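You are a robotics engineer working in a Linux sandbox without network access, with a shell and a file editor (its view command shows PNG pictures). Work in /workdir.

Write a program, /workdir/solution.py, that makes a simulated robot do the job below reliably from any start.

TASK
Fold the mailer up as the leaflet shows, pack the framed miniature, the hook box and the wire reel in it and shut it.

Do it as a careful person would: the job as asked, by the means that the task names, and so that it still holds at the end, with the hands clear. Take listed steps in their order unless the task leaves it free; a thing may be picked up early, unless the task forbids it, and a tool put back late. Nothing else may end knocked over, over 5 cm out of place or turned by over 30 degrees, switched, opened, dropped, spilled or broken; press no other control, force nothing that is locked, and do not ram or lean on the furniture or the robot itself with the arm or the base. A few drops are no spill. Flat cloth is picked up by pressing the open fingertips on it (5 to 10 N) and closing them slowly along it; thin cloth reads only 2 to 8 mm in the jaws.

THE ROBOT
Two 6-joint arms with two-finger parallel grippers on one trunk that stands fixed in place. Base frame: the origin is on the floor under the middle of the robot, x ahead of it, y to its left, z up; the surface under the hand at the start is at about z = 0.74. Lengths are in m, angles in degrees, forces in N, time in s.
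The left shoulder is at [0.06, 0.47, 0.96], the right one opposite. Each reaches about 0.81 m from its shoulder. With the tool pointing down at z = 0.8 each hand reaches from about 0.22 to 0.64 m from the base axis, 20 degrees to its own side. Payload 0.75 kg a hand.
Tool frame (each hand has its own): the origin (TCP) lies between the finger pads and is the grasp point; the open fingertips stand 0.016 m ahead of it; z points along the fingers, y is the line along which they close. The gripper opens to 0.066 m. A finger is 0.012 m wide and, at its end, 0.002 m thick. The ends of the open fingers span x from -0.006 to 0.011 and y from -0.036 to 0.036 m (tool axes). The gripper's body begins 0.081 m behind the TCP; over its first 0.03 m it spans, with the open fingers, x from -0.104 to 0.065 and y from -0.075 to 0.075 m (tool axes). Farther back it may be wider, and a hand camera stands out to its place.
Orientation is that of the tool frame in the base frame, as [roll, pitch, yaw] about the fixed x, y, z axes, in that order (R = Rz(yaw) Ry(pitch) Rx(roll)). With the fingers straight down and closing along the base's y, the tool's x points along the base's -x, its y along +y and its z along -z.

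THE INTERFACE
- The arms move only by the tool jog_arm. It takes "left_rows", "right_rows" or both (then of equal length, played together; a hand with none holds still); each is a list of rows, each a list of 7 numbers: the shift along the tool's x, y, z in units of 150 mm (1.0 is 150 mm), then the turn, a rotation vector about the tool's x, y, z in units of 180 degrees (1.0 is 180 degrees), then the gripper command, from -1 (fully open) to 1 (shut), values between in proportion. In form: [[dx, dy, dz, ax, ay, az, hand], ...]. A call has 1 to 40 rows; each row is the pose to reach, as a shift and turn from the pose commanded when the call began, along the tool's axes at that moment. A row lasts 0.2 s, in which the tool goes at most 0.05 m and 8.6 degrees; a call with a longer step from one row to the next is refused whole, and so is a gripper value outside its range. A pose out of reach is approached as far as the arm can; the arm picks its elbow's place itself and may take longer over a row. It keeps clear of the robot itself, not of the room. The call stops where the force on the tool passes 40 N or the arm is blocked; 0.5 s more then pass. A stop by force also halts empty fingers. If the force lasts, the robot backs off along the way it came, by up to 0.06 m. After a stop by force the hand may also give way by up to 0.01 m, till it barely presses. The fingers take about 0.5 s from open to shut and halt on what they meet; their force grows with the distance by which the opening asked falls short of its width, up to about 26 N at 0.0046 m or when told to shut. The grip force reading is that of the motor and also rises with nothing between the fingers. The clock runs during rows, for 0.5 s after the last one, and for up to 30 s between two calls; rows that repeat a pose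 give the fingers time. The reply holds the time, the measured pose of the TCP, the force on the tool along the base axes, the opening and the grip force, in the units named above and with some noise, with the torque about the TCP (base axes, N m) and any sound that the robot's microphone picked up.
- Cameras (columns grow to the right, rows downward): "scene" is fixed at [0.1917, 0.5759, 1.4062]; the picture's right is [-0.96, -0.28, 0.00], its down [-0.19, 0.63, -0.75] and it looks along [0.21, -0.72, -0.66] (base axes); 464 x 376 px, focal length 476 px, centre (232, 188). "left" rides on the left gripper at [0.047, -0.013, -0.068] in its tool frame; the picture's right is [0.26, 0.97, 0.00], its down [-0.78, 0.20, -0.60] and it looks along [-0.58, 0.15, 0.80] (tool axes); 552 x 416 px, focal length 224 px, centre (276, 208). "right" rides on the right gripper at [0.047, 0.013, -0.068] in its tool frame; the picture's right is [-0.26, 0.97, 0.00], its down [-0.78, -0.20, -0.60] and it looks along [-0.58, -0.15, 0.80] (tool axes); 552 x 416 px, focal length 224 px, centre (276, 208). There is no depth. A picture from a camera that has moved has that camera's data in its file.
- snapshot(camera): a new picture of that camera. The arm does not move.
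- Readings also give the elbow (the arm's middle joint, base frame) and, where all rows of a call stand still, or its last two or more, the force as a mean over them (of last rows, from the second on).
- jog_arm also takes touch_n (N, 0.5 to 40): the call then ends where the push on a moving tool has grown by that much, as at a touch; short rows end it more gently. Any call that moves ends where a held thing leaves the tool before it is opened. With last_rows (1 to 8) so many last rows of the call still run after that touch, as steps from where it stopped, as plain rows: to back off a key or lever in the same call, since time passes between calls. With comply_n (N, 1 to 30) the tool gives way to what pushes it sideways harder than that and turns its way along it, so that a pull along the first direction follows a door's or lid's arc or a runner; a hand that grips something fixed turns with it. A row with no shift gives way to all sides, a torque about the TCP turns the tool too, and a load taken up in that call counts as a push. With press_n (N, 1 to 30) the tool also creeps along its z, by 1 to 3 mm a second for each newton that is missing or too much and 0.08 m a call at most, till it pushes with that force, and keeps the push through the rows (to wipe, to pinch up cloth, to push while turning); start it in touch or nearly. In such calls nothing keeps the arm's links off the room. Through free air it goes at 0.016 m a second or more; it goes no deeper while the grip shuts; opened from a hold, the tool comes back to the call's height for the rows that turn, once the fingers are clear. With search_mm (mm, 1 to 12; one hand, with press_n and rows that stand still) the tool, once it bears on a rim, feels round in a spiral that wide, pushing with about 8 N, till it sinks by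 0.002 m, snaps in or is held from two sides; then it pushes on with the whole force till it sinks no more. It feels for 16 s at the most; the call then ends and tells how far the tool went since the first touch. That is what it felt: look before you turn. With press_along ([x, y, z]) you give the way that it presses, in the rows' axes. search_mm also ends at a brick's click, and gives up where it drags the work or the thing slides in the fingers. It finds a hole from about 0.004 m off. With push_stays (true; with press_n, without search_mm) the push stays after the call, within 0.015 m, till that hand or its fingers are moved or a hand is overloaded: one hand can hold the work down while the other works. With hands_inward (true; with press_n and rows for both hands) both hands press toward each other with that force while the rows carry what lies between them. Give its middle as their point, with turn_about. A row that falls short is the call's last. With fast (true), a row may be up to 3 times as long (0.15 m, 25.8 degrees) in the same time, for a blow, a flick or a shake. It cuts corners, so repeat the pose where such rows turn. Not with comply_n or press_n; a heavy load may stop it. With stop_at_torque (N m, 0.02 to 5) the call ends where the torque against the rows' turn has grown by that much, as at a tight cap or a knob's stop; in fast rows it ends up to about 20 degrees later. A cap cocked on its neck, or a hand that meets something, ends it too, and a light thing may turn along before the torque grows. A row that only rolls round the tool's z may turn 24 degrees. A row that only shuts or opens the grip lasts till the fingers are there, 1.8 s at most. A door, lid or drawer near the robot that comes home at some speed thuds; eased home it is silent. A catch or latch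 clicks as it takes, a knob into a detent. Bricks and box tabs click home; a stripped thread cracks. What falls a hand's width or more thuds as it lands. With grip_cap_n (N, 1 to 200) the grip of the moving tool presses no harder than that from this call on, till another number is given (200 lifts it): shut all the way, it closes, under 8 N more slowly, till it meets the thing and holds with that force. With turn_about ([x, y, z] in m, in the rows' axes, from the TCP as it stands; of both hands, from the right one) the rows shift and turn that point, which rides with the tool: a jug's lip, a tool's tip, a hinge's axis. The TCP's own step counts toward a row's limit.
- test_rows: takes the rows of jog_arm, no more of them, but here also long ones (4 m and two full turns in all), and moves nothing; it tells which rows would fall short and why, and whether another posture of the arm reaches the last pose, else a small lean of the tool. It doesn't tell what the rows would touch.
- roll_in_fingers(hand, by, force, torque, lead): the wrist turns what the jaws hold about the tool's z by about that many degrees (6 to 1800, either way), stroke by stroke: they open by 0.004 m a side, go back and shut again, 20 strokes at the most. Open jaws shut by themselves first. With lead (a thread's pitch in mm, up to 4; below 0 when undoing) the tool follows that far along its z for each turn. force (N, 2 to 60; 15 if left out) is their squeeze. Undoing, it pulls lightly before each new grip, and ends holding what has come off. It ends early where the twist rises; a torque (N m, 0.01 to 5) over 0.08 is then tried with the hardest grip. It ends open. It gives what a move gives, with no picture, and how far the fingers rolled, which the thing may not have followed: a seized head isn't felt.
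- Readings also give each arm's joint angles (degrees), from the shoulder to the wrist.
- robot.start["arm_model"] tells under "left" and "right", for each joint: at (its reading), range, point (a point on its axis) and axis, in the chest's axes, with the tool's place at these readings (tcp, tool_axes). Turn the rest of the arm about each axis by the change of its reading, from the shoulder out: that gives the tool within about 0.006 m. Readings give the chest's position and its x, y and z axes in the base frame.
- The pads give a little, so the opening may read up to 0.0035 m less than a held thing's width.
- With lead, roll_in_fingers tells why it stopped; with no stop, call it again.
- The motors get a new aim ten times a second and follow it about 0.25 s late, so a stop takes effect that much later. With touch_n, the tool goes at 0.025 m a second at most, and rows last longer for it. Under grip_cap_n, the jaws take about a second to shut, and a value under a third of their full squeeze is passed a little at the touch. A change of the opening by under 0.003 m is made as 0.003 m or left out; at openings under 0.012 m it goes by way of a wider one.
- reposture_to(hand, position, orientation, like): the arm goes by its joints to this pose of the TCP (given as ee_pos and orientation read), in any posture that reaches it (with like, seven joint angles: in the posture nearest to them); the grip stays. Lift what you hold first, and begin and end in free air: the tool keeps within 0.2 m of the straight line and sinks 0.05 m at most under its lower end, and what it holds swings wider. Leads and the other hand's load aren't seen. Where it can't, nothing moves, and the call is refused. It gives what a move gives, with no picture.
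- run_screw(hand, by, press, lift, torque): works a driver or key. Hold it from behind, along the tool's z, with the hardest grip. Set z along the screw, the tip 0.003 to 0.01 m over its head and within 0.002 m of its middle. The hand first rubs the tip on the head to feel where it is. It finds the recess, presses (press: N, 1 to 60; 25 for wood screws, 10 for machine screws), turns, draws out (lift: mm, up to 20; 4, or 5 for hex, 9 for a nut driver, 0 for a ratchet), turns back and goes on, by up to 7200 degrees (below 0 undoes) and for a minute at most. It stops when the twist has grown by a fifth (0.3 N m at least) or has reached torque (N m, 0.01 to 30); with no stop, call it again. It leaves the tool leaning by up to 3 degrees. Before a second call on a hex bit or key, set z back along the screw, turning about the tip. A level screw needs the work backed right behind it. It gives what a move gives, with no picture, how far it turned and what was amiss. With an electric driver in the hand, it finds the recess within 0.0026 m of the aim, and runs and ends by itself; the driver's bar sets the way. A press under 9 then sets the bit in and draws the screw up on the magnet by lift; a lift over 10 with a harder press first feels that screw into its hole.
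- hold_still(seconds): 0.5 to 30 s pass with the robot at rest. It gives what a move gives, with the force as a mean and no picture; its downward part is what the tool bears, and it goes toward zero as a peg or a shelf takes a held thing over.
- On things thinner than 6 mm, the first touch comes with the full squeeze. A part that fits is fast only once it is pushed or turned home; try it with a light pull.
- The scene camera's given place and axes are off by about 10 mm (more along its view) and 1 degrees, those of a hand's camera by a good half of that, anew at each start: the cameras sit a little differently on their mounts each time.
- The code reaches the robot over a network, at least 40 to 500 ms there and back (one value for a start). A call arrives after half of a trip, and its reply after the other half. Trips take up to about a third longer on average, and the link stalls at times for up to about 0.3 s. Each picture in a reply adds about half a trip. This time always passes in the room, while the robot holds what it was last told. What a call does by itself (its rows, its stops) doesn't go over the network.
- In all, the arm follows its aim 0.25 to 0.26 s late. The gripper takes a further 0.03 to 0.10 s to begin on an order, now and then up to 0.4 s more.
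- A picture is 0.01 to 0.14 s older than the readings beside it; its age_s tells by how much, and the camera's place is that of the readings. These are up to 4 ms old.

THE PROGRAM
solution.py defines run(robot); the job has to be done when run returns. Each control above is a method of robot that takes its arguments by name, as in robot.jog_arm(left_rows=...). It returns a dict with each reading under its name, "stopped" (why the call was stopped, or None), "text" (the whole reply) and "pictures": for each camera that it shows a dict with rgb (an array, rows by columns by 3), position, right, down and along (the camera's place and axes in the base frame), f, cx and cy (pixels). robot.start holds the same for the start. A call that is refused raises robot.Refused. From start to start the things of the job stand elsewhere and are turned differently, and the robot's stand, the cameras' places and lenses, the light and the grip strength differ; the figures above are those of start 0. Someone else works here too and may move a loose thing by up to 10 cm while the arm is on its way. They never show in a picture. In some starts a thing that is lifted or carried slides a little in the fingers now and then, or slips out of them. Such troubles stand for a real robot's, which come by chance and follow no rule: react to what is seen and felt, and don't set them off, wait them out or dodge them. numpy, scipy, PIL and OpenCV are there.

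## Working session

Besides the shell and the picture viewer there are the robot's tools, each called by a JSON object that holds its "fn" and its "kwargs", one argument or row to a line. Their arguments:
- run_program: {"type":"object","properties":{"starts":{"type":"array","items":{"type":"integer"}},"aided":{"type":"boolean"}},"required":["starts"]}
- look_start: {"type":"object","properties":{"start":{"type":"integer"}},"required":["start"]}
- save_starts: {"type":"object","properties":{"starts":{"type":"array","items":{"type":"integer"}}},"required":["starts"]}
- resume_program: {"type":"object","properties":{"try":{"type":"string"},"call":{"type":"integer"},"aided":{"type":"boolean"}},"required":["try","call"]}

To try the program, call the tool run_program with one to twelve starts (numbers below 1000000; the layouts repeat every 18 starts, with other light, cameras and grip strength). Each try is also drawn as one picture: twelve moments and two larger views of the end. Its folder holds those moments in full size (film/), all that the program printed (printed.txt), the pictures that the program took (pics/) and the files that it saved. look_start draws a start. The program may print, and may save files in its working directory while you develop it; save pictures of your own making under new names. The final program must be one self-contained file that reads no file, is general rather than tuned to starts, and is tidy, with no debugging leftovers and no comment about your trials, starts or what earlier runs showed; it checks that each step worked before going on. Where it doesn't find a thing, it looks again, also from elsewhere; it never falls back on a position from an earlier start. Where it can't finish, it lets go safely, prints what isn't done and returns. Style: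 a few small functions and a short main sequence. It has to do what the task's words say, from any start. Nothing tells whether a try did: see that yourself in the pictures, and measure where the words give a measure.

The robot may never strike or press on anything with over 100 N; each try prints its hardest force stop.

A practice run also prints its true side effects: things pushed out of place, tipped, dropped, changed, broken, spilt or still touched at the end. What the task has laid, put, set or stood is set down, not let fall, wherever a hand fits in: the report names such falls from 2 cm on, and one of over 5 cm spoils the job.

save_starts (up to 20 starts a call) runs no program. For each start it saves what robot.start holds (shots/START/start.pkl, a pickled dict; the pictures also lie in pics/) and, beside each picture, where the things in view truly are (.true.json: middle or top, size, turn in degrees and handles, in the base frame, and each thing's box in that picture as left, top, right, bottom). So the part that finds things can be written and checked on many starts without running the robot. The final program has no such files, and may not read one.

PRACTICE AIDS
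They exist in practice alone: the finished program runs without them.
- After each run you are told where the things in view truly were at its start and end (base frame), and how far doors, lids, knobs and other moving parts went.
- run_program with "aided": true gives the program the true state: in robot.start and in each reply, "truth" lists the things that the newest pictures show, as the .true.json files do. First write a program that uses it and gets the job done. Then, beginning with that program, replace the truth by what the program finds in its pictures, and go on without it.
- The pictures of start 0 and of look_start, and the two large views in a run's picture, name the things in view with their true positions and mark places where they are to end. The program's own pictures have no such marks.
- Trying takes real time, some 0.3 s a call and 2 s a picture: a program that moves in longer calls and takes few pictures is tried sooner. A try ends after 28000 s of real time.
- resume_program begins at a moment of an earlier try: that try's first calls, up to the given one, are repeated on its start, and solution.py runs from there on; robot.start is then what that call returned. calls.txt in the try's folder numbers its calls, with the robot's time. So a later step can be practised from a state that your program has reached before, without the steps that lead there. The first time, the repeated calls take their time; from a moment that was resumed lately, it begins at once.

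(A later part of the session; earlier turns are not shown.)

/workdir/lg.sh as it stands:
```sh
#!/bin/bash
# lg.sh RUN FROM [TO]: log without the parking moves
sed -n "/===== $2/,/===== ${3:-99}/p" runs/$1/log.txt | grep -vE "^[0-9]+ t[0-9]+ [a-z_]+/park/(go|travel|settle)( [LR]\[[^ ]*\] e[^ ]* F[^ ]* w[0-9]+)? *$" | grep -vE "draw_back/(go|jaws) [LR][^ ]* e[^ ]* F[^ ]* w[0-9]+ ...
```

```bash
cd /workdir && W=210 ./lg.sh 058_start0 8 | head -60; echo; W=210 ./lg.sh 058_start15 8 | head -90
```

```text
# ===== 8 fold the lid wings and the tuck flap
586 look/snap 
# look err [-0.1 -0.4  0.3] 
588 press_wall_top/go L[-1,102,74] e[-1,2,-2] F[-3,3,3] w0 
589 press_wall_top/go L[0,99,67] e[0,-1,1] F[1,1,18] w0 
591 look/snap 
# look err [ 0.6 -0.   0.1] 
593 pinch/go R[53,-66,200] e[-1,-2,-2] F[-4,-3,1] w37 
594 pinch/jaws R[54,-66,200] e[0,-1,-3] F[-2,-2,1] w10 
595 pinch/jaws R[54,-66,200] e[0,-1,-2] F[-6,-4,1] w2 
596 crease_tuck/go R[21,-66,164] e[0,-2,0] F[-3,-3,5] w2 lid=3 tuck=96 M[5,-1,1,1,0] F[6,34,-179,11,0] H[34,-37,-89,11,0] W[-7,-41,105,11,0]
597 crease_tuck/wait L[-1,100,67] e[0,-1,1] F[1,0,18] w0 R[22,-66,164] e[0,-1,0] F[-3,-4,4] w2 
598 crease_tuck/go R[26,-66,185] e[1,-1,-1] F[-1,-2,0] w2 lid=2 tuck=58
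600 draw_back/jaws R[27,-66,185] e[1,-1,-1] F[0,-1,-3] w34 tuck=55
605 look/snap 
# look err [ 0.3  0.3 -0. ] 
607 look/snap 
# look err [ 0.2  0.5 -0. ] 
609 fold_wing/go R[73,-124,98] e[-1,-1,-2] F[-4,-3,2] w0 
610 over_bend/go R[50,-64,99] e[7,-6,-1] F[0,-5,4] w0 Rw=6 back=91 lid=17 M[-14,-3,-9,1,0] F[-6,33,172,11,0] H[9,-43,-99,11,0] W[-32,-41,95,11,0]
611 over_bend/wait L[-3,99,67] e[-1,-1,1] F[0,1,19] w0 R[50,-63,99] e[8,-5,-1] F[0,-4,4] w0 
612 over_bend/go R[19,-104,97] e[-1,1,-3] F[-4,-1,2] w0 lid=6 M[-25,-2,-15,1,0] F[-14,31,166,11,0] H[-6,-45,-104,11,0] W[-47,-38,90,11,0]
616 park/travel R[-55,-199,174] e[0,1,-1] F[5,2,0] w66 tuck=53
618 look/snap 
# look err [-0.4 -0.3  0.6] 
620 fold_wing/go R[75,-124,99] e[0,-1,-1] F[-3,-3,1] w0 
621 over_bend/go R[48,-62,100] e[6,-5,0] F[0,-5,3] w0 lid=19 M[-12,-1,-8,1,0] F[-5,34,172,11,0] H[12,-42,-98,11,0] W[-29,-39,96,11,0]
622 over_bend/wait L[-1,102,67] e[-3,-3,1] F[-1,1,18] w0 R[48,-61,100] e[6,-3,0] F[1,-5,3] w0 
623 over_bend/go R[20,-105,99] e[0,-1,-1] F[1,3,-4] w0 M[-21,0,-13,1,0] F[-11,33,168,11,0] H[0,-44,-102,11,0] W[-41,-38,92,11,0]
625 draw_back/go R[16,-157,144] e[0,1,-1] F[3,4,-2] w0 lid=7
629 look/snap 
# look err [ 0.3 -0.7  0.2] 
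631 fold_wing/go R[75,-125,97] e[0,-3,-3] F[-1,-4,1] w0 
632 over_bend/go R[24,-104,99] e[-18,-46,-1] F[3,-3,3] w0 Q[58,11,140,176,19,-98] !right hand out of reach, approached as far as the arm can: row 12 (row 12: joint 4 at its end (1 is at the shoulder); short by 
633 go/settle Rw=6 M[-24,2,-14,1,0] F[-12,35,167,11,0] H[-2,-43,-104,11,0] W[-42,-36,91,11,0]
# PRINT the right arm does not reach
634 draw_back/go R[23,-103,99] e[-1,1,0] F[0,3,-2] w0 Q[58,11,140,177,19,-98] 
635 draw_back/go R[20,-157,143] e[1,0,-1] F[0,4,-2] w0 Q[58,-6,149,177,11,-99] 
636 park/go R[20,-157,143] e[1,0,-1] F[0,3,-2] w0 Q[58,-6,149,178,11,-99] 
637 park/travel R[-123,-155,192] e[-68,45,17] F[0,-2,-3] w66 !right hand out of reach, approached as far as the arm can: row 10 (row 10: joint 6 at its end (1 is at the shoulder); short by 0.011 m and 3.0 degre
638 travel/settle 
# PRINT 8 TROUBLE the right arm does not reach
647 look/snap 
# look err [ 0.1 -1.5  0.8] Rw 22/6 
649 press_wall_top/go L[-1,99,74] e[-1,-1,-2] F[-5,1,2] w0 
650 press_wall_top/go L[0,98,67] e[0,-2,1] F[2,-1,16] w0 
652 look/snap 
# look err [ 1.  -0.8 -0.1] Rw 22/6 
653 fold_wing/travel R[87,-153,208] e[12,39,38] F[-3,4,-1] w0 
654 fold_wing/travel R[75,-193,169] e[0,0,-1] F[-1,1,-1] w0 Q[62,-21,156,-154,4,-103] 
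655 fold_wing/go R[75,-175,123] e[0,-53,23] F[1,-3,2] w0 Q[62,-6,157,-175,20,-80] !right hand out of reach, approached as far as the arm can: row 3 (row 3: joint 4 at its end (1 is at the shoulder); short by 0.
656 go/settle 
# PRINT the right arm does not reach
657 draw_back/go R[75,-175,123] e[0,0,0] F[-1,1,0] w0 Q[62,-6,157,-176,20,-80] 
658 draw_back/go R[83,-229,167] e[0,0,0] F[-1,2,0] w0 Q[63,-30,163,-126,3,-130] 
659 park/go R[84,-229,167] e[0,0,-1] F[-2,2,1] w0 Q[63,-31,163,-122,3,-134] 
663 look/snap 
# look err [ 1.4 -1.   0.1] 
664 fold_wing/travel R[58,-132,222] e[-17,61,53] F[-3,3,0] w0 
665 fold_wing/travel R[75,-193,170] e[1,0,0] F[-1,4,0] w0 Q[62,-22,157,-154,4,-102] 

# ===== 8 fold the lid wings and the tuck flap
622 look/snap 
# look err [ 0.7 -0.1  0.7] 
624 press_wall_top/go L[-1,100,75] e[-1,0,-1] F[-2,3,2] w0 
625 press_wall_top/go L[0,99,68] e[0,-1,2] F[2,-2,16] w0 
627 look/snap 
# look err [ 1.5 -0.8  0.8] 
629 pinch/go R[55,-64,201] e[1,1,-1] F[-4,-3,1] w37 
630 pinch/jaws R[56,-63,201] e[2,2,-1] F[-5,-2,1] w10 
631 pinch/jaws R[56,-63,201] e[2,2,-1] F[-1,-1,1] w2 
632 crease_tuck/go R[19,-63,165] e[-3,1,1] F[-4,-2,5] w2 lid=3 tuck=96
633 crease_tuck/wait L[-1,100,68] e[0,-1,2] F[1,-1,16] w0 R[19,-63,165] e[-2,1,1] F[-3,-1,4] w2 Li=97
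634 crease_tuck/go R[25,-64,185] e[0,1,-1] F[1,1,0] w2 lid=1 tuck=59
636 draw_back/jaws R[26,-64,186] e[0,1,0] F[1,1,-3] w34 tuck=55
642 look/snap 
# look err [ 1.  -0.4 -0. ] 
644 look/snap 
# look err [ 1.3 -0.4 -0. ] 
646 fold_wing/go R[75,-122,99] e[0,0,-1] F[-5,-3,1] w0 
647 over_bend/go R[50,-63,101] e[8,-5,1] F[-1,-4,4] w0 Rw=6 lid=16 back=91 M[-13,1,-9,1,0] F[-4,35,-8,11,0] H[13,-38,-100,11,0] W[-30,-35,-66,11,0]
648 over_bend/wait L[-3,99,68] e[-2,-1,2] F[-1,1,18] w0 R[50,-62,101] e[8,-4,1] F[-1,-4,3] w0 
649 over_bend/go R[21,-105,99] e[1,-1,-1] F[-5,-1,2] w0 lid=6 M[-23,1,-14,1,0] F[-11,34,-13,11,0] H[0,-41,-105,11,0] W[-43,-33,-71,11,0]
653 park/travel R[-56,-200,174] e[-1,0,0] F[3,1,-1] w66 tuck=53
655 look/snap 
# look err [ 9.9 -2.8  2.4] Rw 94/6 lid 11/6 WRONG
659 look/snap 
# look err [11.5 -3.5  1. ] Rw 94/6 WRONG
661 press_wall_top/go R[0,-102,75] e[0,-2,-1] F[-1,-3,2] w0 
662 press_wall_top/go R[0,-100,68] e[0,0,3] F[1,1,16] w0 
664 look/snap 
# look err [ 0.4 -0.8  0.3] Rw 94/6 
666 fold_wing/go L[75,124,100] e[0,1,0] F[-7,2,1] w0 
667 over_bend/go L[52,70,102] e[9,12,2] F[-1,5,3] w0 Rt=84 Ri=96 Rw=2 lid=16 Lw=11 M[-9,0,7,1,0] F[-9,36,8,11,0] H[27,-31,-83,11,0] W[-16,-39,-50,11,0]
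668 over_bend/wait L[50,68,102] e[8,10,2] F[-1,3,2] w0 R[11,-100,68] e[-1,0,2] F[0,-1,18] w0 Lw=8 F[-10,35,8,11,0]
669 over_bend/go L[19,104,100] e[-1,0,0] F[-5,1,1] w0 Lw=6 M[-18,-1,13,1,0] F[-21,33,13,11,0] H[20,-29,-78,11,0] W[-22,-42,-44,11,0]
671 draw_back/go L[15,158,144] e[-1,0,-1] F[4,-2,-2] w0 lid=6
675 look/snap 
# look err [ 0.4 -0.3  0.5] Rw 94/3 lid -23/6 Lw 94/6 
677 park/travel R[-56,-200,172] e[-1,0,-2] F[2,2,-2] w66 M[-8,0,-8,1,0] F[1,34,-8,11,0] H[18,-39,-99,11,0] W[-26,-37,-65,11,0]
# state Lo=90 Lt=83 Lfe=90 Li=96 Rt=84 Lbe=90 Ri=95 Ro=90 Rfe=90 front=90 Rbe=90 Rw=3 lid=6 back=91 tuck=53 Lw=6 spot [323.6 -44.2  -2.5] cpu 2
# ===== 9 shut the lid
679 look/snap 
# look err [ 0.5 -0.1  0.9] Lw 94/6 Rw 94/3 
680 press_wall_top/travel L[-8,143,105] e[0,0,-3] F[2,0,2] w0 lid=3 tuck=43
681 press_wall_top/go L[0,100,75] e[0,0,-1] F[-2,3,3] w0 
682 press_wall_top/go L[1,100,68] e[1,0,2] F[2,-1,14] w0 H[35,-35,-92,13,1] W[-9,-38,-58,13,1]
684 look/snap 
# look err [2.1 0.2 0.2] Lw 94/6 lid -23/3 Rw 94/3 tuck 56/43 
686 tip_lid/go R[81,-15,144] e[0,0,0] F[1,0,3] w0 
687 tip_lid/go R[-13,-15,105] e[9,0,4] F[3,-1,5] w0 Rt=88 Rw=-10 lid=60 Lw=-52 H[34,-35,-91,11,0] W[-10,-38,-58,11,0]
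688 tip_lid/wait L[-2,99,68] e[0,-1,2] F[1,-1,16] w0 R[-15,-15,103] e[8,0,2] F[2,0,4] w0 M[3,1,0,1,0]
689 tip_lid/go R[27,-15,215] e[0,0,0] F[1,0,-3] w0 Rw=-1 lid=35 Lw=-28
693 look/snap 
# look err [ 2.7 -0.7 -0.3] Lw 94/-28 tuck 55/44 Rw 94/-1 
695 look/snap 
# look err [ 2.5 -0.7 -0.2] Lw 94/-28 tuck 55/44 Rw 94/-1 
697 shut_lid/go R[-32,-15,134] e[-1,0,1] F[1,1,3] w56 lid=44 tuck=46 Lw=-36
698 shut_lid/go R[-25,-13,115] e[-8,2,1] F[-2,0,4] w35 lid=50 tuck=109 Lw=-40
699 shut_lid/go R[-30,-12,103] e[4,3,21] F[-1,0,5] w35 !right hand out of reach, approached as far as the arm can: row 7 (row 7: the arm would meet the robot's body; short by 0.006 m and 3.0 degrees) Rw=-5 lid=
700 go/settle 
# PRINT the right arm does not reach
702 draw_back/jaws R[-30,-12,103] e[-1,0,0] F[0,-2,0] w39 tuck=110
703 draw_back/go R[-84,-29,145] e[0,-1,0] F[-1,4,-3] w38 lid=35 tuck=64 Lw=-28
705 park/travel R[-55,-201,175] e[0,-1,0] F[2,4,1] w66 Rw=-1
707 look/snap 
# look err [ 3.1 -0.6  0.1] Lw 94/-28 lid 42/35 tuck 71/64 Rw 94/-1 WRONG
709 shut_lid/go R[-34,-14,132] e[0,1,3] F[1,1,3] w55 lid=46 Lw=-37
710 shut_lid/go R[-25,-13,112] e[-6,2,1] F[-2,0,3] w35 lid=50 tuck=114 Lw=-41
711 shut_lid/go R[-29,-13,103] e[4,2,21] F[-1,0,5] w35 !right hand out of reach, approached as far as the arm can: row 5 (row 5: the arm would meet the robot's body; short by 0.003 m and 1.0 degrees) Rw=-5 lid=
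712 go/settle 
# PRINT the right arm does not reach
715 draw_back/go R[-83,-29,145] e[0,-1,1] F[0,4,-2] w38 lid=35 tuck=67 Lw=-28
717 park/travel R[-56,-200,175] e[-1,0,0] F[1,4,0] w66 Rw=-1
719 look/snap 
# look err [ 2.8 -0.3  0.2] Lw 94/-28 lid 43/35 back 84/90 Rw 94/-1 
720 shut_lid/travel R[-33,-14,189] e[1,1,1] F[-2,-5,0] w55 F[7,36,0,11,0]
721 shut_lid/go R[-52,-8,137] e[-18,7,8] F[-6,1,10] w54 lid=56 back=86 Lw=-42
722 shut_lid/go R[-25,-13,110] e[-5,2,0] F[-1,1,3] w35 lid=50 tuck=115
723 shut_lid/go R[-28,-13,103] e[5,2,21] F[0,0,4] w35 !right hand out of reach, approached as far as the arm can: row 5 (row 5: the arm would meet the robot's body; short by 0.007 m and 3.0 degrees) Rw=-5 lid=5
724 go/settle 
# PRINT the right arm does not reach
727 draw_back/go R[-81,-28,145] e[1,0,1] F[0,4,-2] w36 lid=35 back=90 tuck=69 Lw=-28
729 park/travel R[-54,-200,175] e[1,0,0] F[2,3,-1] w66 Rw=-1
731 look/snap 
# look err [ 2.6 -0.4  0.3] Lw 94/-28 lid 45/35 back 84/90 Rw 94/-1 
# PRINT 9 TROUBLE the lid panel is not bent far enough
732 park/go L[-1,99,129] e[0,-1,-1] F[0,0,-4] w0 lid=32
733 park/travel L[-57,201,173] e[-2,1,-2] F[3,-3,-2] w66 Ri=92 M[2,-4,0,1,0] F[6,31,1,11,0] H[33,-40,-91,11,0] W[-11,-43,-57,11,0]
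736 draw_back/go R[-60,-229,239] e[0,-1,0] F[-1,1,-2] w66 lid=29
740 look/snap 
```

```bash
cd /workdir && W=200 ./lg.sh 058_start2 6 7 | head -75; echo; W=200 ./lg.sh 058_start9 6 7 | head -90
```

```text
# ===== 6 roll the side walls over
378 look/snap 
# look err [-0.3 -0.8 -0.1] 
380 pinch/go R[57,-100,37] e[0,0,-1] F[1,0,2] w37 M[5,-3,0,5,4]
381 pinch/jaws R[56,-100,35] e[-1,0,-4] F[2,1,0] w10 
382 pinch/jaws R[55,-101,35] e[-2,-1,-3] F[-1,-2,1] w2 
383 steer_back_wall/go R[31,-101,30] e[1,-1,0] F[3,3,0] w2 back=83 M[5,-3,-1,3,1]
385 look/snap 
# look err [ 0.7 -0.5  0.1] 
387 raise_side_wall/go L[-1,215,20] e[1,0,0] F[-2,1,3] w66 
388 raise_side_wall/go L[-2,49,85] e[1,0,1] F[-3,5,3] w66 Lo=79 Lt=17 Li=68 M[4,-4,-1,2,1]
389 raise_side_wall/wait R[30,-102,30] e[-1,-3,0] F[1,1,-1] w2 
390 raise_side_wall/go L[-1,147,141] e[1,0,1] F[0,-1,-2] w66 Lt=7 Li=38
392 look/snap 
# look err [ 0.8 -2.1 -1. ] 
394 crease_wall_top/go L[-3,176,54] e[-1,1,-1] F[1,1,2] w0 Lo=45 Li=40
395 crease_wall_top/go L[-1,94,67] e[1,-5,0] F[5,2,16] w0 Lo=92 Lbe=110 Lt=74 Lfe=108 Li=34 M[1,-5,2,3,1]
396 crease_wall_top/wait L[-2,94,66] e[0,-5,0] F[5,1,17] w0 R[32,-99,30] e[-2,-3,0] F[0,-1,-1] w2 Lbe=107 Lt=78 Li=30
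397 crease_wall_top/go L[-1,185,130] e[1,0,0] F[-1,-1,-4] w0 Lt=44 Li=35
398 snap/wait M[-1,-4,3,3,1]
399 look/snap 
# look err [-1.7  5.2 -0.5] WRONG
401 roll_wall/go L[-6,205,55] e[-1,1,-2] F[1,0,2] w66 Rbe=91 Lo=52 Lfe=90
402 roll_wall/go L[-3,85,22] e[-1,-3,2] F[-2,3,3] w33 Lo=89 Lbe=89 Lt=78 Li=78
403 roll_wall/go L[-3,89,21] e[-1,-2,0] F[3,-5,-2] w33 M[6,-5,-1,3,2]
404 roll_wall/jaws L[-2,92,21] e[0,1,0] F[1,-2,-2] w26 Rbe=90 back=82 Li=87
405 roll_wall/go L[-3,93,24] e[-1,-2,0] F[2,-6,-3] w26 Lt=76
406 roll_wall/jaws L[-2,95,23] e[0,0,-1] F[2,-3,-3] w16 Li=96 M[8,-4,-2,3,2]
407 roll_wall/go L[-4,97,26] e[-2,-2,-2] F[2,-5,-4] w16 Li=97 M[7,-3,-2,5,2]
408 roll_wall/jaws L[-3,99,26] e[-1,0,-2] F[3,-5,0] w8 Lt=69 Li=111
409 roll_wall/go L[-3,99,22] e[-1,0,2] F[-1,0,18] w8 M[6,-3,-2,3,1]
410 roll_wall/wait L[-3,99,22] e[-1,0,2] F[-3,1,19] w8 R[33,-101,32] e[-4,2,2] F[1,1,-2] w2 
411 roll_wall/go L[-1,99,24] e[1,-1,3] F[-1,1,-1] w8 
412 roll_wall/jaws L[0,98,25] e[2,-2,4] F[0,0,-2] w14 Lt=64 M[8,-4,-2,4,1]
413 roll_wall/go L[-1,99,28] e[1,-1,0] F[0,-1,-4] w12 
414 roll_wall/jaws L[-1,98,28] e[1,-2,0] F[1,-3,0] w8 Li=114
415 roll_wall/go L[-3,100,20] e[-1,0,0] F[0,-2,21] w9 Lt=66 M[6,-3,-2,3,1]
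416 roll_wall/wait L[-3,100,19] e[-1,0,-1] F[2,-4,20] w8 R[33,-101,32] e[-4,2,2] F[-1,1,-1] w2 Li=112
417 roll_wall/go L[-2,98,23] e[0,-2,4] F[-2,2,0] w8 M[8,-5,-2,4,0]
418 roll_wall/jaws L[0,97,23] e[2,-3,4] F[-1,2,-2] w13 Lt=65
419 roll_wall/go L[-1,98,28] e[1,-1,0] F[2,-3,-3] w13 M[8,-3,-2,6,1]
420 roll_wall/jaws L[-2,98,28] e[0,-1,1] F[0,0,0] w8 Li=114
421 roll_wall/go L[-5,100,17] e[-3,0,-3] F[3,-4,20] w9 Lt=67 M[6,-2,-2,3,1]
422 roll_wall/wait L[-5,100,16] e[-3,0,-4] F[2,-6,19] w8 R[32,-100,32] e[-5,3,2] F[0,2,-1] w2 Li=112
423 roll_wall/go L[-1,98,20] e[1,-2,5] F[-2,2,0] w8 M[9,-5,-2,5,0]
424 roll_wall/jaws L[1,97,21] e[3,-3,5] F[0,2,-2] w13 Lt=65
425 roll_wall/go L[-1,99,27] e[1,0,-1] F[1,0,-4] w13 Rbe=88 M[9,-2,-3,6,1]
426 roll_wall/jaws L[-2,99,27] e[0,0,-1] F[1,-1,1] w9 Li=114
427 roll_wall/go L[-6,102,20] e[-4,2,-7] F[-1,-2,5] w8 M[5,-1,-2,3,1]
428 roll_wall/jaws L[-6,102,20] e[-4,2,-7] F[0,-1,6] w8 
429 roll_wall/go L[-6,102,20] e[-4,2,-7] F[0,-4,9] w8 
436 look/snap 
# look err [ 0.9 -0.6 -0.7] Li 99/114 Lt 80/66 
438 raise_side_wall/go R[-3,-216,18] e[-1,-1,-1] F[-2,-2,2] w66 
439 raise_side_wall/go R[-2,-50,84] e[1,-1,0] F[-2,-5,2] w66 Ri=73 Rt=15 Ro=77 Lt=67 M[6,-2,1,1,0]
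440 raise_side_wall/wait L[-11,100,20] e[-4,4,-8] F[0,-2,9] w8 
441 raise_side_wall/go R[-2,-148,141] e[0,-1,1] F[0,-1,-2] w66 Ri=41 Rt=5
443 look/snap 
# look err [-0.6 -0.4 -0.2] Li 99/113 Lt 80/67 
445 crease_wall_top/go R[-2,-176,55] e[0,-1,0] F[1,1,2] w0 Ri=43 Ro=43
446 crease_wall_top/go R[-1,-93,67] e[1,6,1] F[7,0,16] w0 Ri=41 Rt=72 Ro=92 Rbe=101 Rfe=106
447 crease_wall_top/wait L[-9,99,20] e[-4,4,-8] F[0,-2,8] w8 R[-1,-93,67] e[1,6,0] F[7,1,15] w0 Ri=38 Rt=79 Rbe=99 Rfe=102
448 crease_wall_top/go R[-3,-184,131] e[-1,1,1] F[0,1,-2] w0 Rt=45
450 look/snap Ro=52
# look err [ 0.4 -3.8  0.1] Li 99/113 Lt 80/67 WRONG
452 roll_wall/go R[-5,-204,57] e[0,-1,0] F[1,0,2] w66 
453 roll_wall/go R[-2,-86,21] e[0,2,1] F[-1,-4,3] w33 Ri=78 Rt=77 Ro=89 Rbe=89 Rfe=89
454 roll_wall/go R[-3,-88,22] e[-1,3,1] F[3,6,-3] w34 Ri=80
455 roll_wall/jaws R[-3,-89,22] e[-1,2,1] F[1,5,-2] w26 Ri=85
456 roll_wall/go R[-4,-91,25] e[-2,4,1] F[1,7,-3] w26 Ri=87 Rt=75
457 roll_wall/jaws R[-4,-93,25] e[-2,2,1] F[2,4,-3] w16 Ri=96
458 roll_wall/go R[-5,-94,29] e[-3,5,1] F[3,7,-4] w15 Li=113 M[4,0,0,3,1]
459 roll_wall/jaws R[-4,-96,28] e[-2,2,0] F[1,7,0] w8 Ri=111 Rt=69
460 roll_wall/go R[-4,-96,23] e[-2,3,3] F[0,1,19] w9 M[4,0,0,1,0]
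461 roll_wall/wait L[-10,103,19] e[-5,4,-8] F[0,-2,7] w8 R[-4,-97,21] e[-2,3,1] F[-1,2,17] w8 

# ===== 6 roll the side walls over
352 look/snap 
# look err [-0.3  0.4 -0.7] 
354 pinch/go R[58,-99,36] e[0,1,-2] F[1,0,2] w37 M[4,4,1,4,3]
355 pinch/jaws R[58,-98,36] e[-1,2,-2] F[1,0,2] w10 
356 pinch/jaws R[57,-98,36] e[-1,2,-3] F[2,0,5] w2 
357 steer_back_wall/go R[29,-99,30] e[-1,1,-1] F[1,1,3] w2 back=86 M[3,4,0,2,0]
359 look/snap 
# look err [-0.4 -0.1  0.1] front 95/85 
361 raise_side_wall/go L[-1,213,23] e[1,-2,3] F[-2,2,5] w66 
362 raise_side_wall/go L[-1,51,84] e[2,1,0] F[-2,6,2] w66 Lo=78 Lt=14 Li=74
363 raise_side_wall/wait R[30,-99,29] e[-2,0,-1] F[1,0,6] w2 
364 raise_side_wall/go L[-1,148,141] e[1,1,1] F[0,0,-2] w66 Lt=4 Li=42
366 look/snap 
# look err [ 0.2  0.6 -1.1] Li 20/42 Lt 32/4 
368 crease_wall_top/go L[-4,178,53] e[-2,3,-2] F[0,1,2] w0 Lo=42 Li=44
369 crease_wall_top/go L[0,93,67] e[2,-6,0] F[6,1,15] w0 Lo=90 Lt=85 Li=42
370 crease_wall_top/wait L[-1,93,66] e[1,-6,0] F[6,1,16] w0 R[32,-99,29] e[-2,0,-1] F[1,0,5] w2 Lt=93
371 crease_wall_top/go L[-3,185,130] e[-1,0,0] F[1,-1,-4] w0 Lt=52
373 look/snap 
376 look/snap 
# look err [-0.2  0.2 -0.8] front 95/85 Li 36/42 
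378 roll_wall/go L[-5,206,57] e[-1,2,0] F[1,-1,3] w66 Lo=50
379 roll_wall/go L[-1,88,21] e[1,0,1] F[-2,5,3] w34 Lo=88 Lbe=89 Lt=87 Li=66 Lfe=89
380 roll_wall/go L[-2,90,21] e[0,-1,0] F[3,-6,-3] w34 Li=69
381 roll_wall/jaws L[-2,92,22] e[0,1,1] F[2,-5,0] w25 Li=73
382 roll_wall/go L[-3,94,24] e[-1,-1,0] F[4,-7,-4] w25 
383 roll_wall/jaws L[-2,96,25] e[0,1,1] F[1,-5,0] w19 Lt=84 Li=83
384 roll_wall/go L[-3,98,27] e[-1,-1,-1] F[3,-5,-4] w18 Lt=80 Li=88 M[3,6,0,3,1]
385 roll_wall/jaws L[-2,101,27] e[0,3,-1] F[3,-5,-3] w9 Lo=90 Lt=70 Li=110
386 roll_wall/go L[-5,103,12] e[-3,4,-8] F[0,-1,11] w9 !heard: click, click Lt=83 Li=97 M[3,7,0,1,0]
387 roll_wall/wait L[-5,103,12] e[-3,4,-8] F[0,-4,12] w9 R[29,-97,29] e[-3,3,-1] F[1,1,3] w2 
388 roll_wall/go L[-3,101,12] e[-1,1,0] F[-7,6,15] w9 M[4,5,0,1,0]
389 roll_wall/jaws L[-3,101,12] e[-1,1,0] F[-6,7,15] w9 
390 roll_wall/go L[-3,101,12] e[-1,1,0] F[-2,2,16] w9 
393 draw_back/go R[-5,-101,89] e[0,-1,-1] F[3,4,-2] w34 front=88
397 look/snap 
# look err [-0.2  0.4 -0.8] front 95/88 
399 raise_side_wall/go R[-2,-214,19] e[0,1,0] F[-2,-2,3] w66 
400 raise_side_wall/go R[-3,-49,85] e[-1,0,1] F[-3,-4,2] w66 Ri=71 Rt=13 Ro=80
401 raise_side_wall/wait L[-6,100,12] e[-1,1,0] F[-2,1,15] w9 
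402 raise_side_wall/go R[-2,-146,138] e[0,1,-2] F[0,0,-3] w66 Ri=40 Rt=4 M[4,4,1,1,0]
404 look/snap 
# look err [-3.7 -0.7  0.9] front 95/88 WRONG
406 crease_wall_top/go R[-4,-173,55] e[-2,2,0] F[0,0,1] w0 Ri=42 Ro=45
407 crease_wall_top/go R[-1,-93,69] e[1,6,2] F[8,0,14] w0 Rt=63 Ro=90 Rbe=91
408 crease_wall_top/wait L[-1,101,12] e[-1,1,0] F[-2,0,14] w9 R[-2,-93,67] e[0,6,1] F[6,0,12] w0 Rt=77
409 crease_wall_top/go R[-2,-185,131] e[0,1,1] F[0,0,-2] w0 Ri=40 Rt=40
411 look/snap 
# look err [-1.1  1.8 -0.4] Rt 47/40 front 95/88 
413 roll_wall/go R[-5,-205,57] e[-1,-1,0] F[1,1,2] w66 Ro=51
414 roll_wall/go R[1,-89,22] e[3,-1,2] F[-2,-4,4] w33 Ri=73 Rt=80 Ro=90
415 roll_wall/go R[1,-90,22] e[3,1,1] F[2,4,-3] w32 Rt=82 Ro=88 Rbe=89
416 roll_wall/jaws R[1,-94,21] e[3,-3,0] F[3,1,-2] w23 Ri=78 Rt=85 Rbe=91
417 roll_wall/go R[0,-95,24] e[2,0,0] F[4,5,-2] w26 Rbe=89
418 roll_wall/jaws R[-1,-96,25] e[1,-1,1] F[2,1,0] w19 Ri=87 Rt=80 Ro=90
419 roll_wall/go R[-1,-99,28] e[1,0,0] F[1,2,-1] w17 !stopped in row 2 (right hand): the held thing left the tool; the commanded pose is now the measured one Ri=102 Rt=69
420 recover/go L[-4,98,11] e[0,1,-1] F[1,-2,14] w9 
421 roll_wall/go R[-3,-98,27] e[-1,0,-1] F[2,2,2] w17 Ri=100
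422 roll_wall/jaws R[-2,-101,26] e[0,-3,-2] F[0,0,8] w8 Ri=110
423 roll_wall/go R[-4,-102,15] e[-2,-2,-5] F[2,4,8] w9 !heard: click, click Ri=99 Rt=82
424 roll_wall/wait L[-4,98,11] e[0,1,-1] F[1,-1,14] w9 R[-5,-102,14] e[-3,-2,-6] F[2,5,8] w9 
425 roll_wall/go R[-4,-102,11] e[-2,-2,-3] F[-4,-4,9] w9 
426 roll_wall/jaws R[-4,-101,11] e[-2,-2,-3] F[-4,-3,11] w8 
427 roll_wall/go R[-4,-101,11] e[-2,-2,-3] F[1,1,8] w8 
432 park/travel L[-56,199,172] e[-1,-1,-3] F[4,-3,0] w66 back=89
434 draw_back/go R[-1,-100,14] e[1,0,0] F[0,-1,-3] w8 M[7,5,1,4,0]
435 draw_back/jaws R[0,-99,14] e[2,0,0] F[1,1,-2] w34 M[8,4,1,1,0]
440 look/snap 
# look err [-0.5  0.2 -0.9] 
442 look/snap 
# look err [-0.7  0.  -0.7] 
# state Lo=90 Lbe=90 Lt=83 Li=96 Ri=98 Lfe=90 Rt=81 back=89 Ro=90 Rbe=90 Rfe=90 front=89 spot [383.  -54.5  -1.9] cpu 3
# ===== 7 pack the things
```

```bash
cd /workdir && grep -h "heard" runs/05[0-8]_*/log.txt | sed -E 's/^[0-9]+ t[0-9]+ //' | cut -c1-170 | head -50; echo;  W=200 ./lg.sh 058_start14 6 7 | grep -vE "jaws|wait" | sed -n 20,110p
```

```text
roll_side_wall/roll_wall/go L[-3,100,23] e[-1,0,3] F[-2,0,22] w9 !heard: click, click Lt=81 Li=99
roll_side_wall/roll_wall/go L[-3,101,18] e[-1,1,-2] F[2,-2,15] w9 !heard: click, click Lt=80 Li=100
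roll_side_wall/roll_wall/go R[-4,-100,14] e[-2,-1,-6] F[2,6,9] w9 !heard: click, click Ri=99 Rt=81
roll_side_wall/roll_wall/go L[-3,100,21] e[-1,1,1] F[0,-1,17] w9 !heard: click, click Lt=81 Li=99
roll_side_wall/roll_wall/go R[-2,-99,26] e[0,1,6] F[-1,-1,28] w9 !heard: click, click Ri=100 Rt=81
roll_side_wall/roll_wall/go L[-2,99,25] e[0,0,5] F[-1,0,22] w9 !heard: click, click Lt=81 Li=100
roll_side_wall/roll_wall/go R[-2,-101,23] e[0,-1,4] F[-2,-3,23] w9 !heard: click, click Rt=81 Ri=100
roll_side_wall/crease_wall_top/go R[-2,-175,55] e[0,0,0] F[1,0,1] w0 !heard: click, click 
roll_side_walls/press_wall_top/go R[1,-100,68] e[1,0,2] F[2,0,17] w0 !heard: click, click Ri=99 Rt=80 back=89
roll_side_wall/roll_wall/go L[-3,100,18] e[-1,0,-2] F[0,-2,15] w9 !heard: click, click Lt=82 Li=98 M[6,1,-1,1,0]
roll_side_wall/roll_wall/go R[-1,-100,26] e[1,0,6] F[-4,-3,25] w9 !heard: click, click Rt=80 Ri=100 Ro=90
roll_side_wall/roll_wall/go L[-2,99,24] e[0,-1,4] F[1,0,25] w9 !heard: click, click Lt=81 Li=100
roll_side_wall/roll_wall/go R[-6,-102,13] e[-4,-2,-7] F[2,5,9] w9 !heard: click, click Ri=98 Rt=82
roll_side_wall/roll_wall/go L[-4,101,16] e[-2,1,-4] F[2,-6,15] w9 !heard: click, click Lt=80 Li=100
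roll_side_wall/roll_wall/go R[-3,-99,17] e[-1,0,-3] F[3,5,12] w9 !heard: click, click Ri=100 Rt=81
roll_side_wall/roll_wall/go L[-5,103,12] e[-3,4,-8] F[0,-1,11] w9 !heard: click, click Lt=83 Li=97 M[3,7,0,1,0]
roll_side_wall/roll_wall/go R[-4,-102,15] e[-2,-2,-5] F[2,4,8] w9 !heard: click, click Ri=99 Rt=82

450 roll_wall/go L[-4,205,57] e[1,1,-1] F[1,-1,2] w66 Lo=51
451 roll_wall/go L[-1,88,22] e[1,0,2] F[-2,7,3] w34 Lo=89 Lt=74 Li=80
452 roll_wall/go L[-2,91,21] e[0,0,0] F[2,-8,-3] w34 Lbe=89 M[3,7,2,5,3]
454 roll_wall/go L[-2,96,23] e[0,1,-1] F[2,-8,-3] w25 M[3,8,2,6,3]
456 roll_wall/go L[-2,100,26] e[0,1,-2] F[1,-8,-3] w16 M[3,8,2,7,3]
458 roll_wall/go L[-1,103,15] e[1,3,-5] F[1,-3,15] w9 M[3,7,2,4,1]
460 roll_wall/go L[0,101,17] e[2,1,3] F[-1,1,0] w9 
462 roll_wall/go L[0,101,26] e[2,2,-2] F[1,-1,-4] w13 M[5,7,1,9,2]
464 roll_wall/go L[-1,106,15] e[1,6,-5] F[-2,4,22] w9 M[3,10,1,4,1]
466 roll_wall/go L[0,100,18] e[2,1,4] F[-1,5,-1] w9 M[5,4,1,6,0]
468 roll_wall/go L[0,100,26] e[2,1,-2] F[0,-4,-5] w12 Li=109 M[5,6,1,9,2]
470 roll_wall/go L[-2,106,9] e[0,6,-11] F[2,-6,17] w9 Lt=70 M[3,10,1,4,1]
472 roll_wall/go L[0,99,13] e[2,-1,6] F[-2,7,0] w9 Li=111 M[6,3,1,7,1]
474 roll_wall/go L[0,101,24] e[2,2,-4] F[0,-1,-4] w13 Lt=68 M[5,7,1,10,2]
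476 roll_wall/go L[-2,106,13] e[0,6,-12] F[-1,4,5] w9 Lt=70 M[3,10,1,4,1]
478 roll_wall/go L[-2,106,13] e[0,6,-12] F[0,-4,10] w9 
485 look/snap 
# look err [-0.5 -0.4 -0.6] Li 99/110 Lt 80/70 front 94/84 
487 raise_side_wall/go R[-5,-214,20] e[-3,0,0] F[-3,0,2] w66 
488 raise_side_wall/go R[-2,-50,85] e[1,-1,1] F[-4,-4,2] w66 Ri=72 Rt=16 Ro=77
490 raise_side_wall/go R[-2,-147,141] e[0,0,1] F[0,0,-4] w66 Ri=40 Rt=5
492 look/snap 
# look err [ 0.7 -0.1  0.1] Li 99/110 Lt 80/70 front 94/84 
494 crease_wall_top/go R[-2,-175,54] e[0,0,-1] F[1,0,2] w0 Ri=43 Ro=44
495 crease_wall_top/go R[0,-93,68] e[2,6,1] F[9,-3,16] w0 Rbe=106 Ri=36 Rt=71 Rfe=115 Ro=92
497 crease_wall_top/go R[-1,-185,131] e[1,0,1] F[1,1,-3] w0 Ri=38 Rt=42
499 look/snap Ro=52
# look err [ 0.7  2.4 -1. ] Li 99/109 Lt 80/71 Rt 47/42 front 94/84 
501 roll_wall/go R[-5,-205,55] e[-1,-1,-2] F[0,0,2] w66 Rfe=90
502 roll_wall/go R[0,-90,21] e[2,-2,1] F[-4,-4,3] w33 Rbe=91 Ri=76 Rt=78 Ro=89 M[0,3,2,1,0]
503 roll_wall/go R[0,-91,22] e[2,0,1] F[4,3,-3] w33 
505 roll_wall/go R[-1,-95,23] e[1,0,-1] F[3,3,-5] w23 
507 roll_wall/go R[-3,-100,27] e[-1,-1,-1] F[3,3,-3] w16 
509 roll_wall/go R[-6,-103,13] e[-4,-3,-7] F[3,2,6] w9 Ri=109 Rt=71
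511 roll_wall/go R[-2,-103,12] e[0,-3,0] F[-5,-3,3] w9 M[2,2,3,1,0]
513 roll_wall/go R[-1,-101,27] e[1,-2,-1] F[0,0,-3] w13 
515 roll_wall/go R[-1,-102,22] e[1,-2,2] F[2,1,20] w9 Ri=109 Rt=71
517 roll_wall/go R[1,-102,22] e[3,-2,2] F[0,-1,-1] w9 Lt=72
519 roll_wall/go R[0,-100,27] e[2,-1,-1] F[1,0,-5] w13 M[2,2,3,3,1]
521 roll_wall/go R[-5,-102,15] e[-3,-2,-5] F[4,4,18] w9 Ri=109 Rt=71 M[1,3,2,1,0]
523 roll_wall/go R[-2,-102,16] e[0,-3,2] F[-4,-3,0] w9 
525 roll_wall/go R[-1,-101,28] e[1,-1,0] F[0,0,-2] w13 
527 roll_wall/go R[-2,-102,26] e[0,-2,-1] F[3,2,6] w9 
529 roll_wall/go R[-2,-102,26] e[0,-2,-2] F[2,2,12] w8 
530 draw_back/go L[-3,97,17] e[2,6,-8] F[-1,4,0] w9 M[3,2,2,4,2]
535 draw_back/go R[-1,-101,28] e[1,-1,0] F[0,0,-1] w8 M[5,4,2,2,0]
537 draw_back/go R[-31,-101,91] e[0,-1,-1] F[5,1,-2] w32 Ri=85 Rt=50 Ro=86 M[-16,-18,-3,25,13]
538 park/go R[-30,-99,130] e[0,1,0] F[-1,0,-4] w35 Rbe=87 Ri=67 Rt=44 Ro=53 M[-16,15,0,1,0]
541 look/snap 
# look err [-0.5  0.4 -0.6] Rt 53/44 Lt 80/71 Ri 39/67 Li 99/108 
# PRINT 6 TROUBLE the right side wall did not lock
553 look/snap 
# look err [-0.2 -0.9 -0.8] Rt 55/44 Ri 42/67 Lt 80/71 Li 99/108 
555 press_wall_top/go L[0,101,76] e[0,0,0] F[-2,4,1] w0 
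556 press_wall_top/go L[0,101,67] e[0,0,1] F[1,-1,15] w0 Li=107 M[1,5,1,3,1]
557 crease_wall_top/travel R[-3,-186,129] e[-1,-1,-1] F[-1,-1,1] w0 Lt=80 Li=100
558 crease_wall_top/go R[-2,-175,55] e[0,0,0] F[1,0,1] w0 !heard: click, click 
559 crease_wall_top/go R[-4,-94,66] e[-2,5,-1] F[2,-5,18] w0 Rbe=114 Ri=70 Rt=48 Rfe=106 Ro=60 M[0,6,0,1,0]
561 crease_wall_top/go R[-2,-184,131] e[0,1,1] F[-1,0,-4] w0 Ri=67 Rt=45 back=86
563 look/snap 
# look err [-4.1  5.9  1.1] Ri 38/67 WRONG
565 roll_wall/go R[-4,-205,56] e[0,-1,-1] F[0,0,2] w66 Rbe=95 Rfe=90 Ro=53
566 roll_wall/go R[1,-93,22] e[3,-5,2] F[-2,-4,4] w34 Ri=91 Rt=62 Ro=90
567 roll_wall/go R[0,-94,21] e[2,-3,0] F[5,3,-3] w34 
569 roll_wall/go R[-1,-98,23] e[1,-3,-1] F[4,4,-5] w25 Rbe=91
571 roll_wall/go R[-2,-102,26] e[0,-4,-2] F[5,2,-6] w16 
573 roll_wall/go R[-7,-106,11] e[-5,-6,-9] F[2,1,6] w9 Ri=106 Rt=74 M[4,-3,0,1,0]
575 roll_wall/go R[-1,-106,11] e[1,-6,0] F[-6,-6,5] w9 M[6,-1,1,1,0]
577 roll_wall/go R[0,-104,26] e[2,-5,-2] F[1,-1,-5] w13 Rt=72
579 roll_wall/go R[0,-105,21] e[2,-5,1] F[2,-1,20] w9 
581 roll_wall/go R[0,-106,21] e[2,-6,1] F[-2,-3,0] w9 
583 roll_wall/go R[-1,-104,27] e[1,-5,-1] F[0,-2,-5] w13 
585 roll_wall/go R[-2,-105,18] e[0,-6,-2] F[5,1,17] w9 
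587 roll_wall/go R[0,-106,18] e[2,-6,2] F[-2,-4,1] w9 Lo=90 Lbe=91 M[8,-1,3,2,0]
589 roll_wall/go R[-1,-104,27] e[1,-5,-1] F[0,-2,-4] w13 
591 roll_wall/go R[-1,-105,26] e[1,-5,-2] F[1,1,12] w9 
593 roll_wall/go R[-1,-105,26] e[1,-6,-2] F[2,1,12] w9 
594 park/go L[5,91,130] e[0,0,0] F[0,-1,-3] w0 front=88
596 draw_back/go R[1,-103,28] e[3,-3,0] F[0,0,0] w9 M[11,2,2,3,1]
598 draw_back/go R[-31,-100,92] e[-1,-1,0] F[4,3,-2] w34 Ri=88 Rt=56 M[-14,-21,-2,32,17]
599 park/go R[-30,-98,130] e[0,1,0] F[1,1,-3] w34 Ri=86 Rt=53 Ro=86 M[-16,-31,0,51,29]
600 park/travel R[-55,-199,175] e[0,1,0] F[4,1,0] w66 Ri=66 Rt=44 Ro=52 M[-13,-28,2,1,0]
602 look/snap 
# look err [-0.3  0.2 -0.6] Ri 39/66 Rt 68/44 
# PRINT 6 TROUBLE the right side wall did not lock
614 look/snap 
# look err [ 0.1 -1.1 -0.9] Rt 68/44 Ri 39/66 
616 press_wall_top/go L[1,100,74] e[1,0,-2] F[0,4,2] w0 
617 press_wall_top/go L[0,101,67] e[0,0,1] F[0,0,17] w0 M[1,5,1,3,1]
619 crease_wall_top/go R[-2,-176,55] e[0,-1,0] F[1,-1,3] w0 
620 crease_wall_top/go R[-5,-95,66] e[-3,4,-1] F[3,-4,16] w0 Rbe=112 Ri=71 Rt=48 Rfe=109 Ro=56 Lbe=89 M[1,6,1,1,0]
```

```bash
cd /workdir && grep -E "^(50[2-9]|53[0-7]|59[3-8]|62[1-9]|6[3-6][0-9]) " runs/058_start14/log.txt | sed -E 's/^([0-9]+) (t[0-9]+) ([a-z_<>]+\/)?/\1 \2 /' | cut -c1-170; grep -iE "tab|slot|click|lock" runs/058_start14/*.txt | grep -v log.txt | head -10; ls runs/058_start14 runs/058_start14/pics | head -30
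```

```text
502 t1059 roll_wall/go R[0,-90,21] e[2,-2,1] F[-4,-4,3] w33 Rbe=91 Ri=76 Rt=78 Ro=89 M[0,3,2,1,0]
503 t1060 roll_wall/go R[0,-91,22] e[2,0,1] F[4,3,-3] w33 
504 t1062 roll_wall/jaws R[0,-95,22] e[2,-4,1] F[3,1,-2] w23 Ri=86
505 t1063 roll_wall/go R[-1,-95,23] e[1,0,-1] F[3,3,-5] w23 
506 t1064 roll_wall/jaws R[-1,-99,23] e[1,-4,-1] F[3,2,-3] w16 Ri=98 Rt=73
507 t1065 roll_wall/go R[-3,-100,27] e[-1,-1,-1] F[3,3,-3] w16 
508 t1066 roll_wall/jaws R[-2,-102,28] e[0,-4,0] F[4,2,0] w9 Ri=111 Rt=69
509 t1068 roll_wall/go R[-6,-103,13] e[-4,-3,-7] F[3,2,6] w9 Ri=109 Rt=71
530 t1102 draw_back/go L[-3,97,17] e[2,6,-8] F[-1,4,0] w9 M[3,2,2,4,2]
531 t1103 draw_back/jaws L[-1,91,26] e[4,0,1] F[1,-2,-3] w34 M[3,2,2,2,0]
532 t1105 draw_back/go L[-32,91,90] e[1,0,1] F[0,-2,-2] w34 
533 t1107 park/go L[-32,91,129] e[1,1,-1] F[0,-1,-2] w34 
534 t1109 park/travel L[-55,200,175] e[0,0,0] F[1,-4,0] w66 
535 t1111 draw_back/go R[-1,-101,28] e[1,-1,0] F[0,0,-1] w8 M[5,4,2,2,0]
536 t1112 draw_back/jaws R[2,-101,30] e[4,-1,2] F[-1,0,-2] w34 Rbe=89 Ri=91 Rt=60 M[6,-7,3,1,0]
537 t1115 draw_back/go R[-31,-101,91] e[0,-1,-1] F[5,1,-2] w32 Ri=85 Rt=50 Ro=86 M[-16,-18,-3,25,13]
593 t1225 roll_wall/go R[-1,-105,26] e[1,-6,-2] F[2,1,12] w9 
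594 t1228 park/go L[5,91,130] e[0,0,0] F[0,-1,-3] w0 front=88
595 t1230 park/travel L[-56,201,174] e[-1,1,-1] F[1,-3,-2] w66 
596 t1232 draw_back/go R[1,-103,28] e[3,-3,0] F[0,0,0] w9 M[11,2,2,3,1]
597 t1233 draw_back/jaws R[1,-101,29] e[3,-2,1] F[0,0,-3] w34 Rbe=89 Ri=91 Rt=60 Ro=88 M[11,-7,3,2,0]
598 t1235 draw_back/go R[-31,-100,92] e[-1,-1,0] F[4,3,-2] w34 Ri=88 Rt=56 M[-14,-21,-2,32,17]
621 t1284 crease_wall_top/wait L[0,100,67] e[0,0,1] F[0,1,16] w0 R[-5,-94,66] e[-3,5,-1] F[4,-5,17] w0 Rbe=114 Rfe=111
622 t1289 crease_wall_top/go R[-2,-184,130] e[0,1,0] F[0,1,-2] w0 Ri=67 Rt=45
624 t1290 look/snap 
625 t1295 roll_wall/travel R[-3,-208,123] e[1,1,1] F[-4,1,0] w66 
626 t1297 roll_wall/go R[-4,-204,57] e[1,0,0] F[0,-1,3] w66 Rfe=90 Ro=53
627 t1304 roll_wall/go R[1,-92,20] e[3,-4,0] F[-3,-5,4] w33 Rbe=94 Lt=83 Ri=92 Rt=62 Ro=90 Li=96 Lbe=91
628 t1305 roll_wall/go R[-1,-93,21] e[1,-2,0] F[5,2,-4] w32 Rbe=91 Ro=88
629 t1307 roll_wall/jaws R[-2,-96,21] e[0,-5,0] F[4,0,-2] w24 Ri=99 Rt=64 Ro=90
630 t1308 roll_wall/go R[-2,-96,22] e[0,-1,-2] F[3,2,-6] w24 
631 t1310 roll_wall/jaws R[-2,-99,23] e[0,-4,-1] F[3,2,1] w18 Ri=104 Rt=67
632 t1311 roll_wall/go R[-1,-101,27] e[1,-3,-1] F[2,2,-4] w17 
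633 t1313 roll_wall/jaws R[-2,-103,27] e[0,-5,-1] F[2,1,0] w9 Ri=111 Rt=69
634 t1315 roll_wall/go R[-2,-103,19] e[0,-4,-1] F[2,2,12] w9 Ri=104 Rt=76
635 t1316 roll_wall/wait L[0,94,66] e[-1,1,0] F[0,1,16] w0 R[-3,-103,17] e[-1,-3,-3] F[2,1,12] w9 
636 t1318 roll_wall/go R[-1,-104,19] e[1,-4,1] F[-2,-1,0] w9 
637 t1319 roll_wall/jaws R[0,-101,20] e[2,-2,2] F[-2,-1,-2] w13 
638 t1321 roll_wall/go R[0,-101,27] e[2,-2,-1] F[0,0,-4] w13 
639 t1322 roll_wall/jaws R[0,-103,27] e[2,-4,-1] F[1,-1,0] w9 
640 t1324 roll_wall/go R[-1,-103,23] e[1,-3,3] F[3,-1,18] w9 
641 t1326 roll_wall/wait L[0,94,66] e[-1,1,0] F[0,1,16] w0 R[-2,-103,21] e[0,-3,1] F[1,0,18] w9 Ri=102 Rt=78
642 t1328 roll_wall/go R[-2,-103,22] e[0,-3,1] F[-3,-3,0] w9 
643 t1329 roll_wall/jaws R[1,-102,24] e[3,-2,2] F[0,-1,-2] w13 
644 t1330 roll_wall/go R[-1,-102,28] e[1,-3,0] F[0,-2,-3] w13 
645 t1331 roll_wall/jaws R[0,-103,28] e[2,-4,0] F[1,0,0] w9 
646 t1334 roll_wall/go R[-8,-103,11] e[-6,-4,-9] F[4,4,9] w9 
647 t1336 roll_wall/wait L[0,94,67] e[-1,1,1] F[0,1,16] w0 R[-9,-104,10] e[-7,-4,-10] F[4,4,10] w9 
648 t1338 roll_wall/go R[-2,-104,13] e[0,-4,3] F[-4,-3,0] w9 Ri=104 Rt=77 M[4,0,2,3,1]
649 t1340 roll_wall/jaws R[1,-102,15] e[3,-2,5] F[-1,-3,0] w14 
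650 t1341 roll_wall/go R[-1,-101,28] e[1,-2,0] F[1,-2,-5] w14 Rt=75
651 t1342 roll_wall/jaws R[-1,-103,28] e[1,-4,0] F[1,-2,-1] w9 Ri=105
652 t1344 roll_wall/go R[-4,-104,25] e[-2,-4,-2] F[1,1,6] w9 M[3,0,2,1,0]
653 t1350 roll_wall/jaws R[-4,-104,25] e[-2,-4,-2] F[1,0,8] w9 
654 t1351 roll_wall/go R[-4,-103,25] e[-2,-4,-2] F[2,0,9] w9 
655 t1353 park/go L[-1,93,130] e[-1,-1,0] F[-1,1,-2] w0 
656 t1356 park/travel L[-55,201,174] e[0,1,-1] F[2,-4,0] w66 
657 t1357 draw_back/go R[-1,-102,27] e[1,-2,0] F[1,0,0] w9 M[8,2,1,3,1]
658 t1358 draw_back/jaws R[0,-102,29] e[2,-2,1] F[1,-1,-2] w34 M[8,2,1,1,0]
659 t1361 draw_back/go R[-31,-100,92] e[0,-1,0] F[4,3,-2] w34 
660 t1362 park/go R[-30,-98,132] e[0,1,2] F[1,0,-3] w34 
661 t1365 park/travel R[-53,-199,178] e[2,1,3] F[1,2,-2] w66 
662 t1366 park/settle 
664 t1367 look/snap 
665 t1370 press_wall_top/travel R[-8,-144,107] e[-1,-1,-1] F[-3,0,2] w0 
666 t1372 press_wall_top/go R[0,-100,75] e[0,0,-1] F[-4,-1,2] w0 
667 t1374 press_wall_top/go R[1,-100,68] e[1,0,2] F[2,0,17] w0 !heard: click, click Ri=99 Rt=80 back=89
668 t1377 park/go R[0,-100,130] e[0,0,0] F[-2,0,-3] w0 
669 t1379 park/travel R[-56,-198,174] e[-1,2,-1] F[4,0,-1] w66 
runs/058_start14/printed.txt:6 TROUBLE the right side wall did not lock
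runs/058_start14/printed.txt:6 TROUBLE the right side wall did not lock
runs/058_start14:
calls.txt
film
film.png
log.txt
pics
printed.txt
shots.pkl
solution.py
stage1.pkl
stage2.pkl
stage3.pkl
stage4.pkl
stage5.pkl
stage6.pkl
stage7.pkl
stage99.pkl
start.pkl

runs/058_start14/pics:
000_left.json
000_left.png
000_right.json
000_right.png
000_scene.json
000_scene.png
006_right.json
006_right.png
010_right.json
010_right.png
```

```bash
cd /workdir && for s in 0 2 9 14 15 16 17; do echo "== $s"; sed -n '/===== 6/,/===== 7/p' runs/058_start$s/log.txt | grep -oE "^[0-9]+ |back=[0-9]+|front=[0-9]+|heard" | tr '\n' ' ' | sed -E 's/([0-9]+ )+([0-9]+ [bfh])/\2/g' | cut -c1-300 | sed -E 's/( [0-9]+)+ *$//'; echo; done; grep -E "^# state" runs/058_start14/log.txt | sed -n 6p
```

```text
== 0
352  353  354  355  356  357  back=85 359  360  361  362  363  364  366  367  368  369  370  371  373  374  375  376  377  378  379  380  381  382  383  384  heard 385  386  387  388  389  390  391  front=88 392  393  395  396  397  398  399  400  402  403  404  405  406  407  409  410  411  412 

== 2
378  379  380  381  382  383  back=83 385  386  387  388  389  390  392  393  394  395  396  397  398  399  400  401  402  403  404  back=82 405  406  407  408  409  410  411  412  413  414  415  416  417  418  419  420  421  422  423  424  425  426  427  428  429  430  431  432  433  434  436 

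== 9
352  353  354  355  356  357  back=86 359  360  361  362  363  364  366  367  368  369  370  371  373  374  376  377  378  379  380  381  382  383  384  385  386  heard 387  388  389  390  391  392  393  front=88 394  395  397  398  399  400  401  402  404  405  406  407  408  409  411  412  413 

== 14
424  425  426  427  428  429  back=85 431  432  433  434  435  436  438  439  440  441  442  443  back=81 445  446  448  449  450  451  452  453  454  455  456  457  458  459  460  461  462  463  464  465  466  467  468  469  470  471  472  473  474  475  476  477  478  479  480  481  482  483 

== 15
463  464  465  466  467  468  back=87 470  471  472  473  474  475  477  478  479  480  481  482  484  485  487  488  489  490  491  492  493  494  495  496  497  heard 498  499  500  501  502  503  504  front=88 505  506  508  509  510  511  512  513  515  516  517  518  519  520  522  523  525 

== 16
357  358  359  360  361  362  back=87 364  365  366  367  368  369  371  372  373  374  375  376  378  379  380  381  382  383  384  385  386  387  388  389  390  391  392  393  394  395  heard 396  397  398  399  400  401  402  front=88 403  404  406  407  408  409  410  411  413  414  415  416 

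== 17
354  355  356  357  358  359  back=86 361  362  363  364  365  366  368  369  370  371  372  373  375  376  378  379  380  381  382  383  384  385  386  387  388  heard 389  390  391  392  393  394  395  front=87 396  397  399  400  401  402  403  404  406  407  408  409  410  411  413  414  415 

# state front=85 Lfe=90 Rbe=90 Ri=21 Rt=2 Rfe=90 Li=27 back=43 Lbe=91 spot [401.7 -95.1  13.3] cpu 1
```

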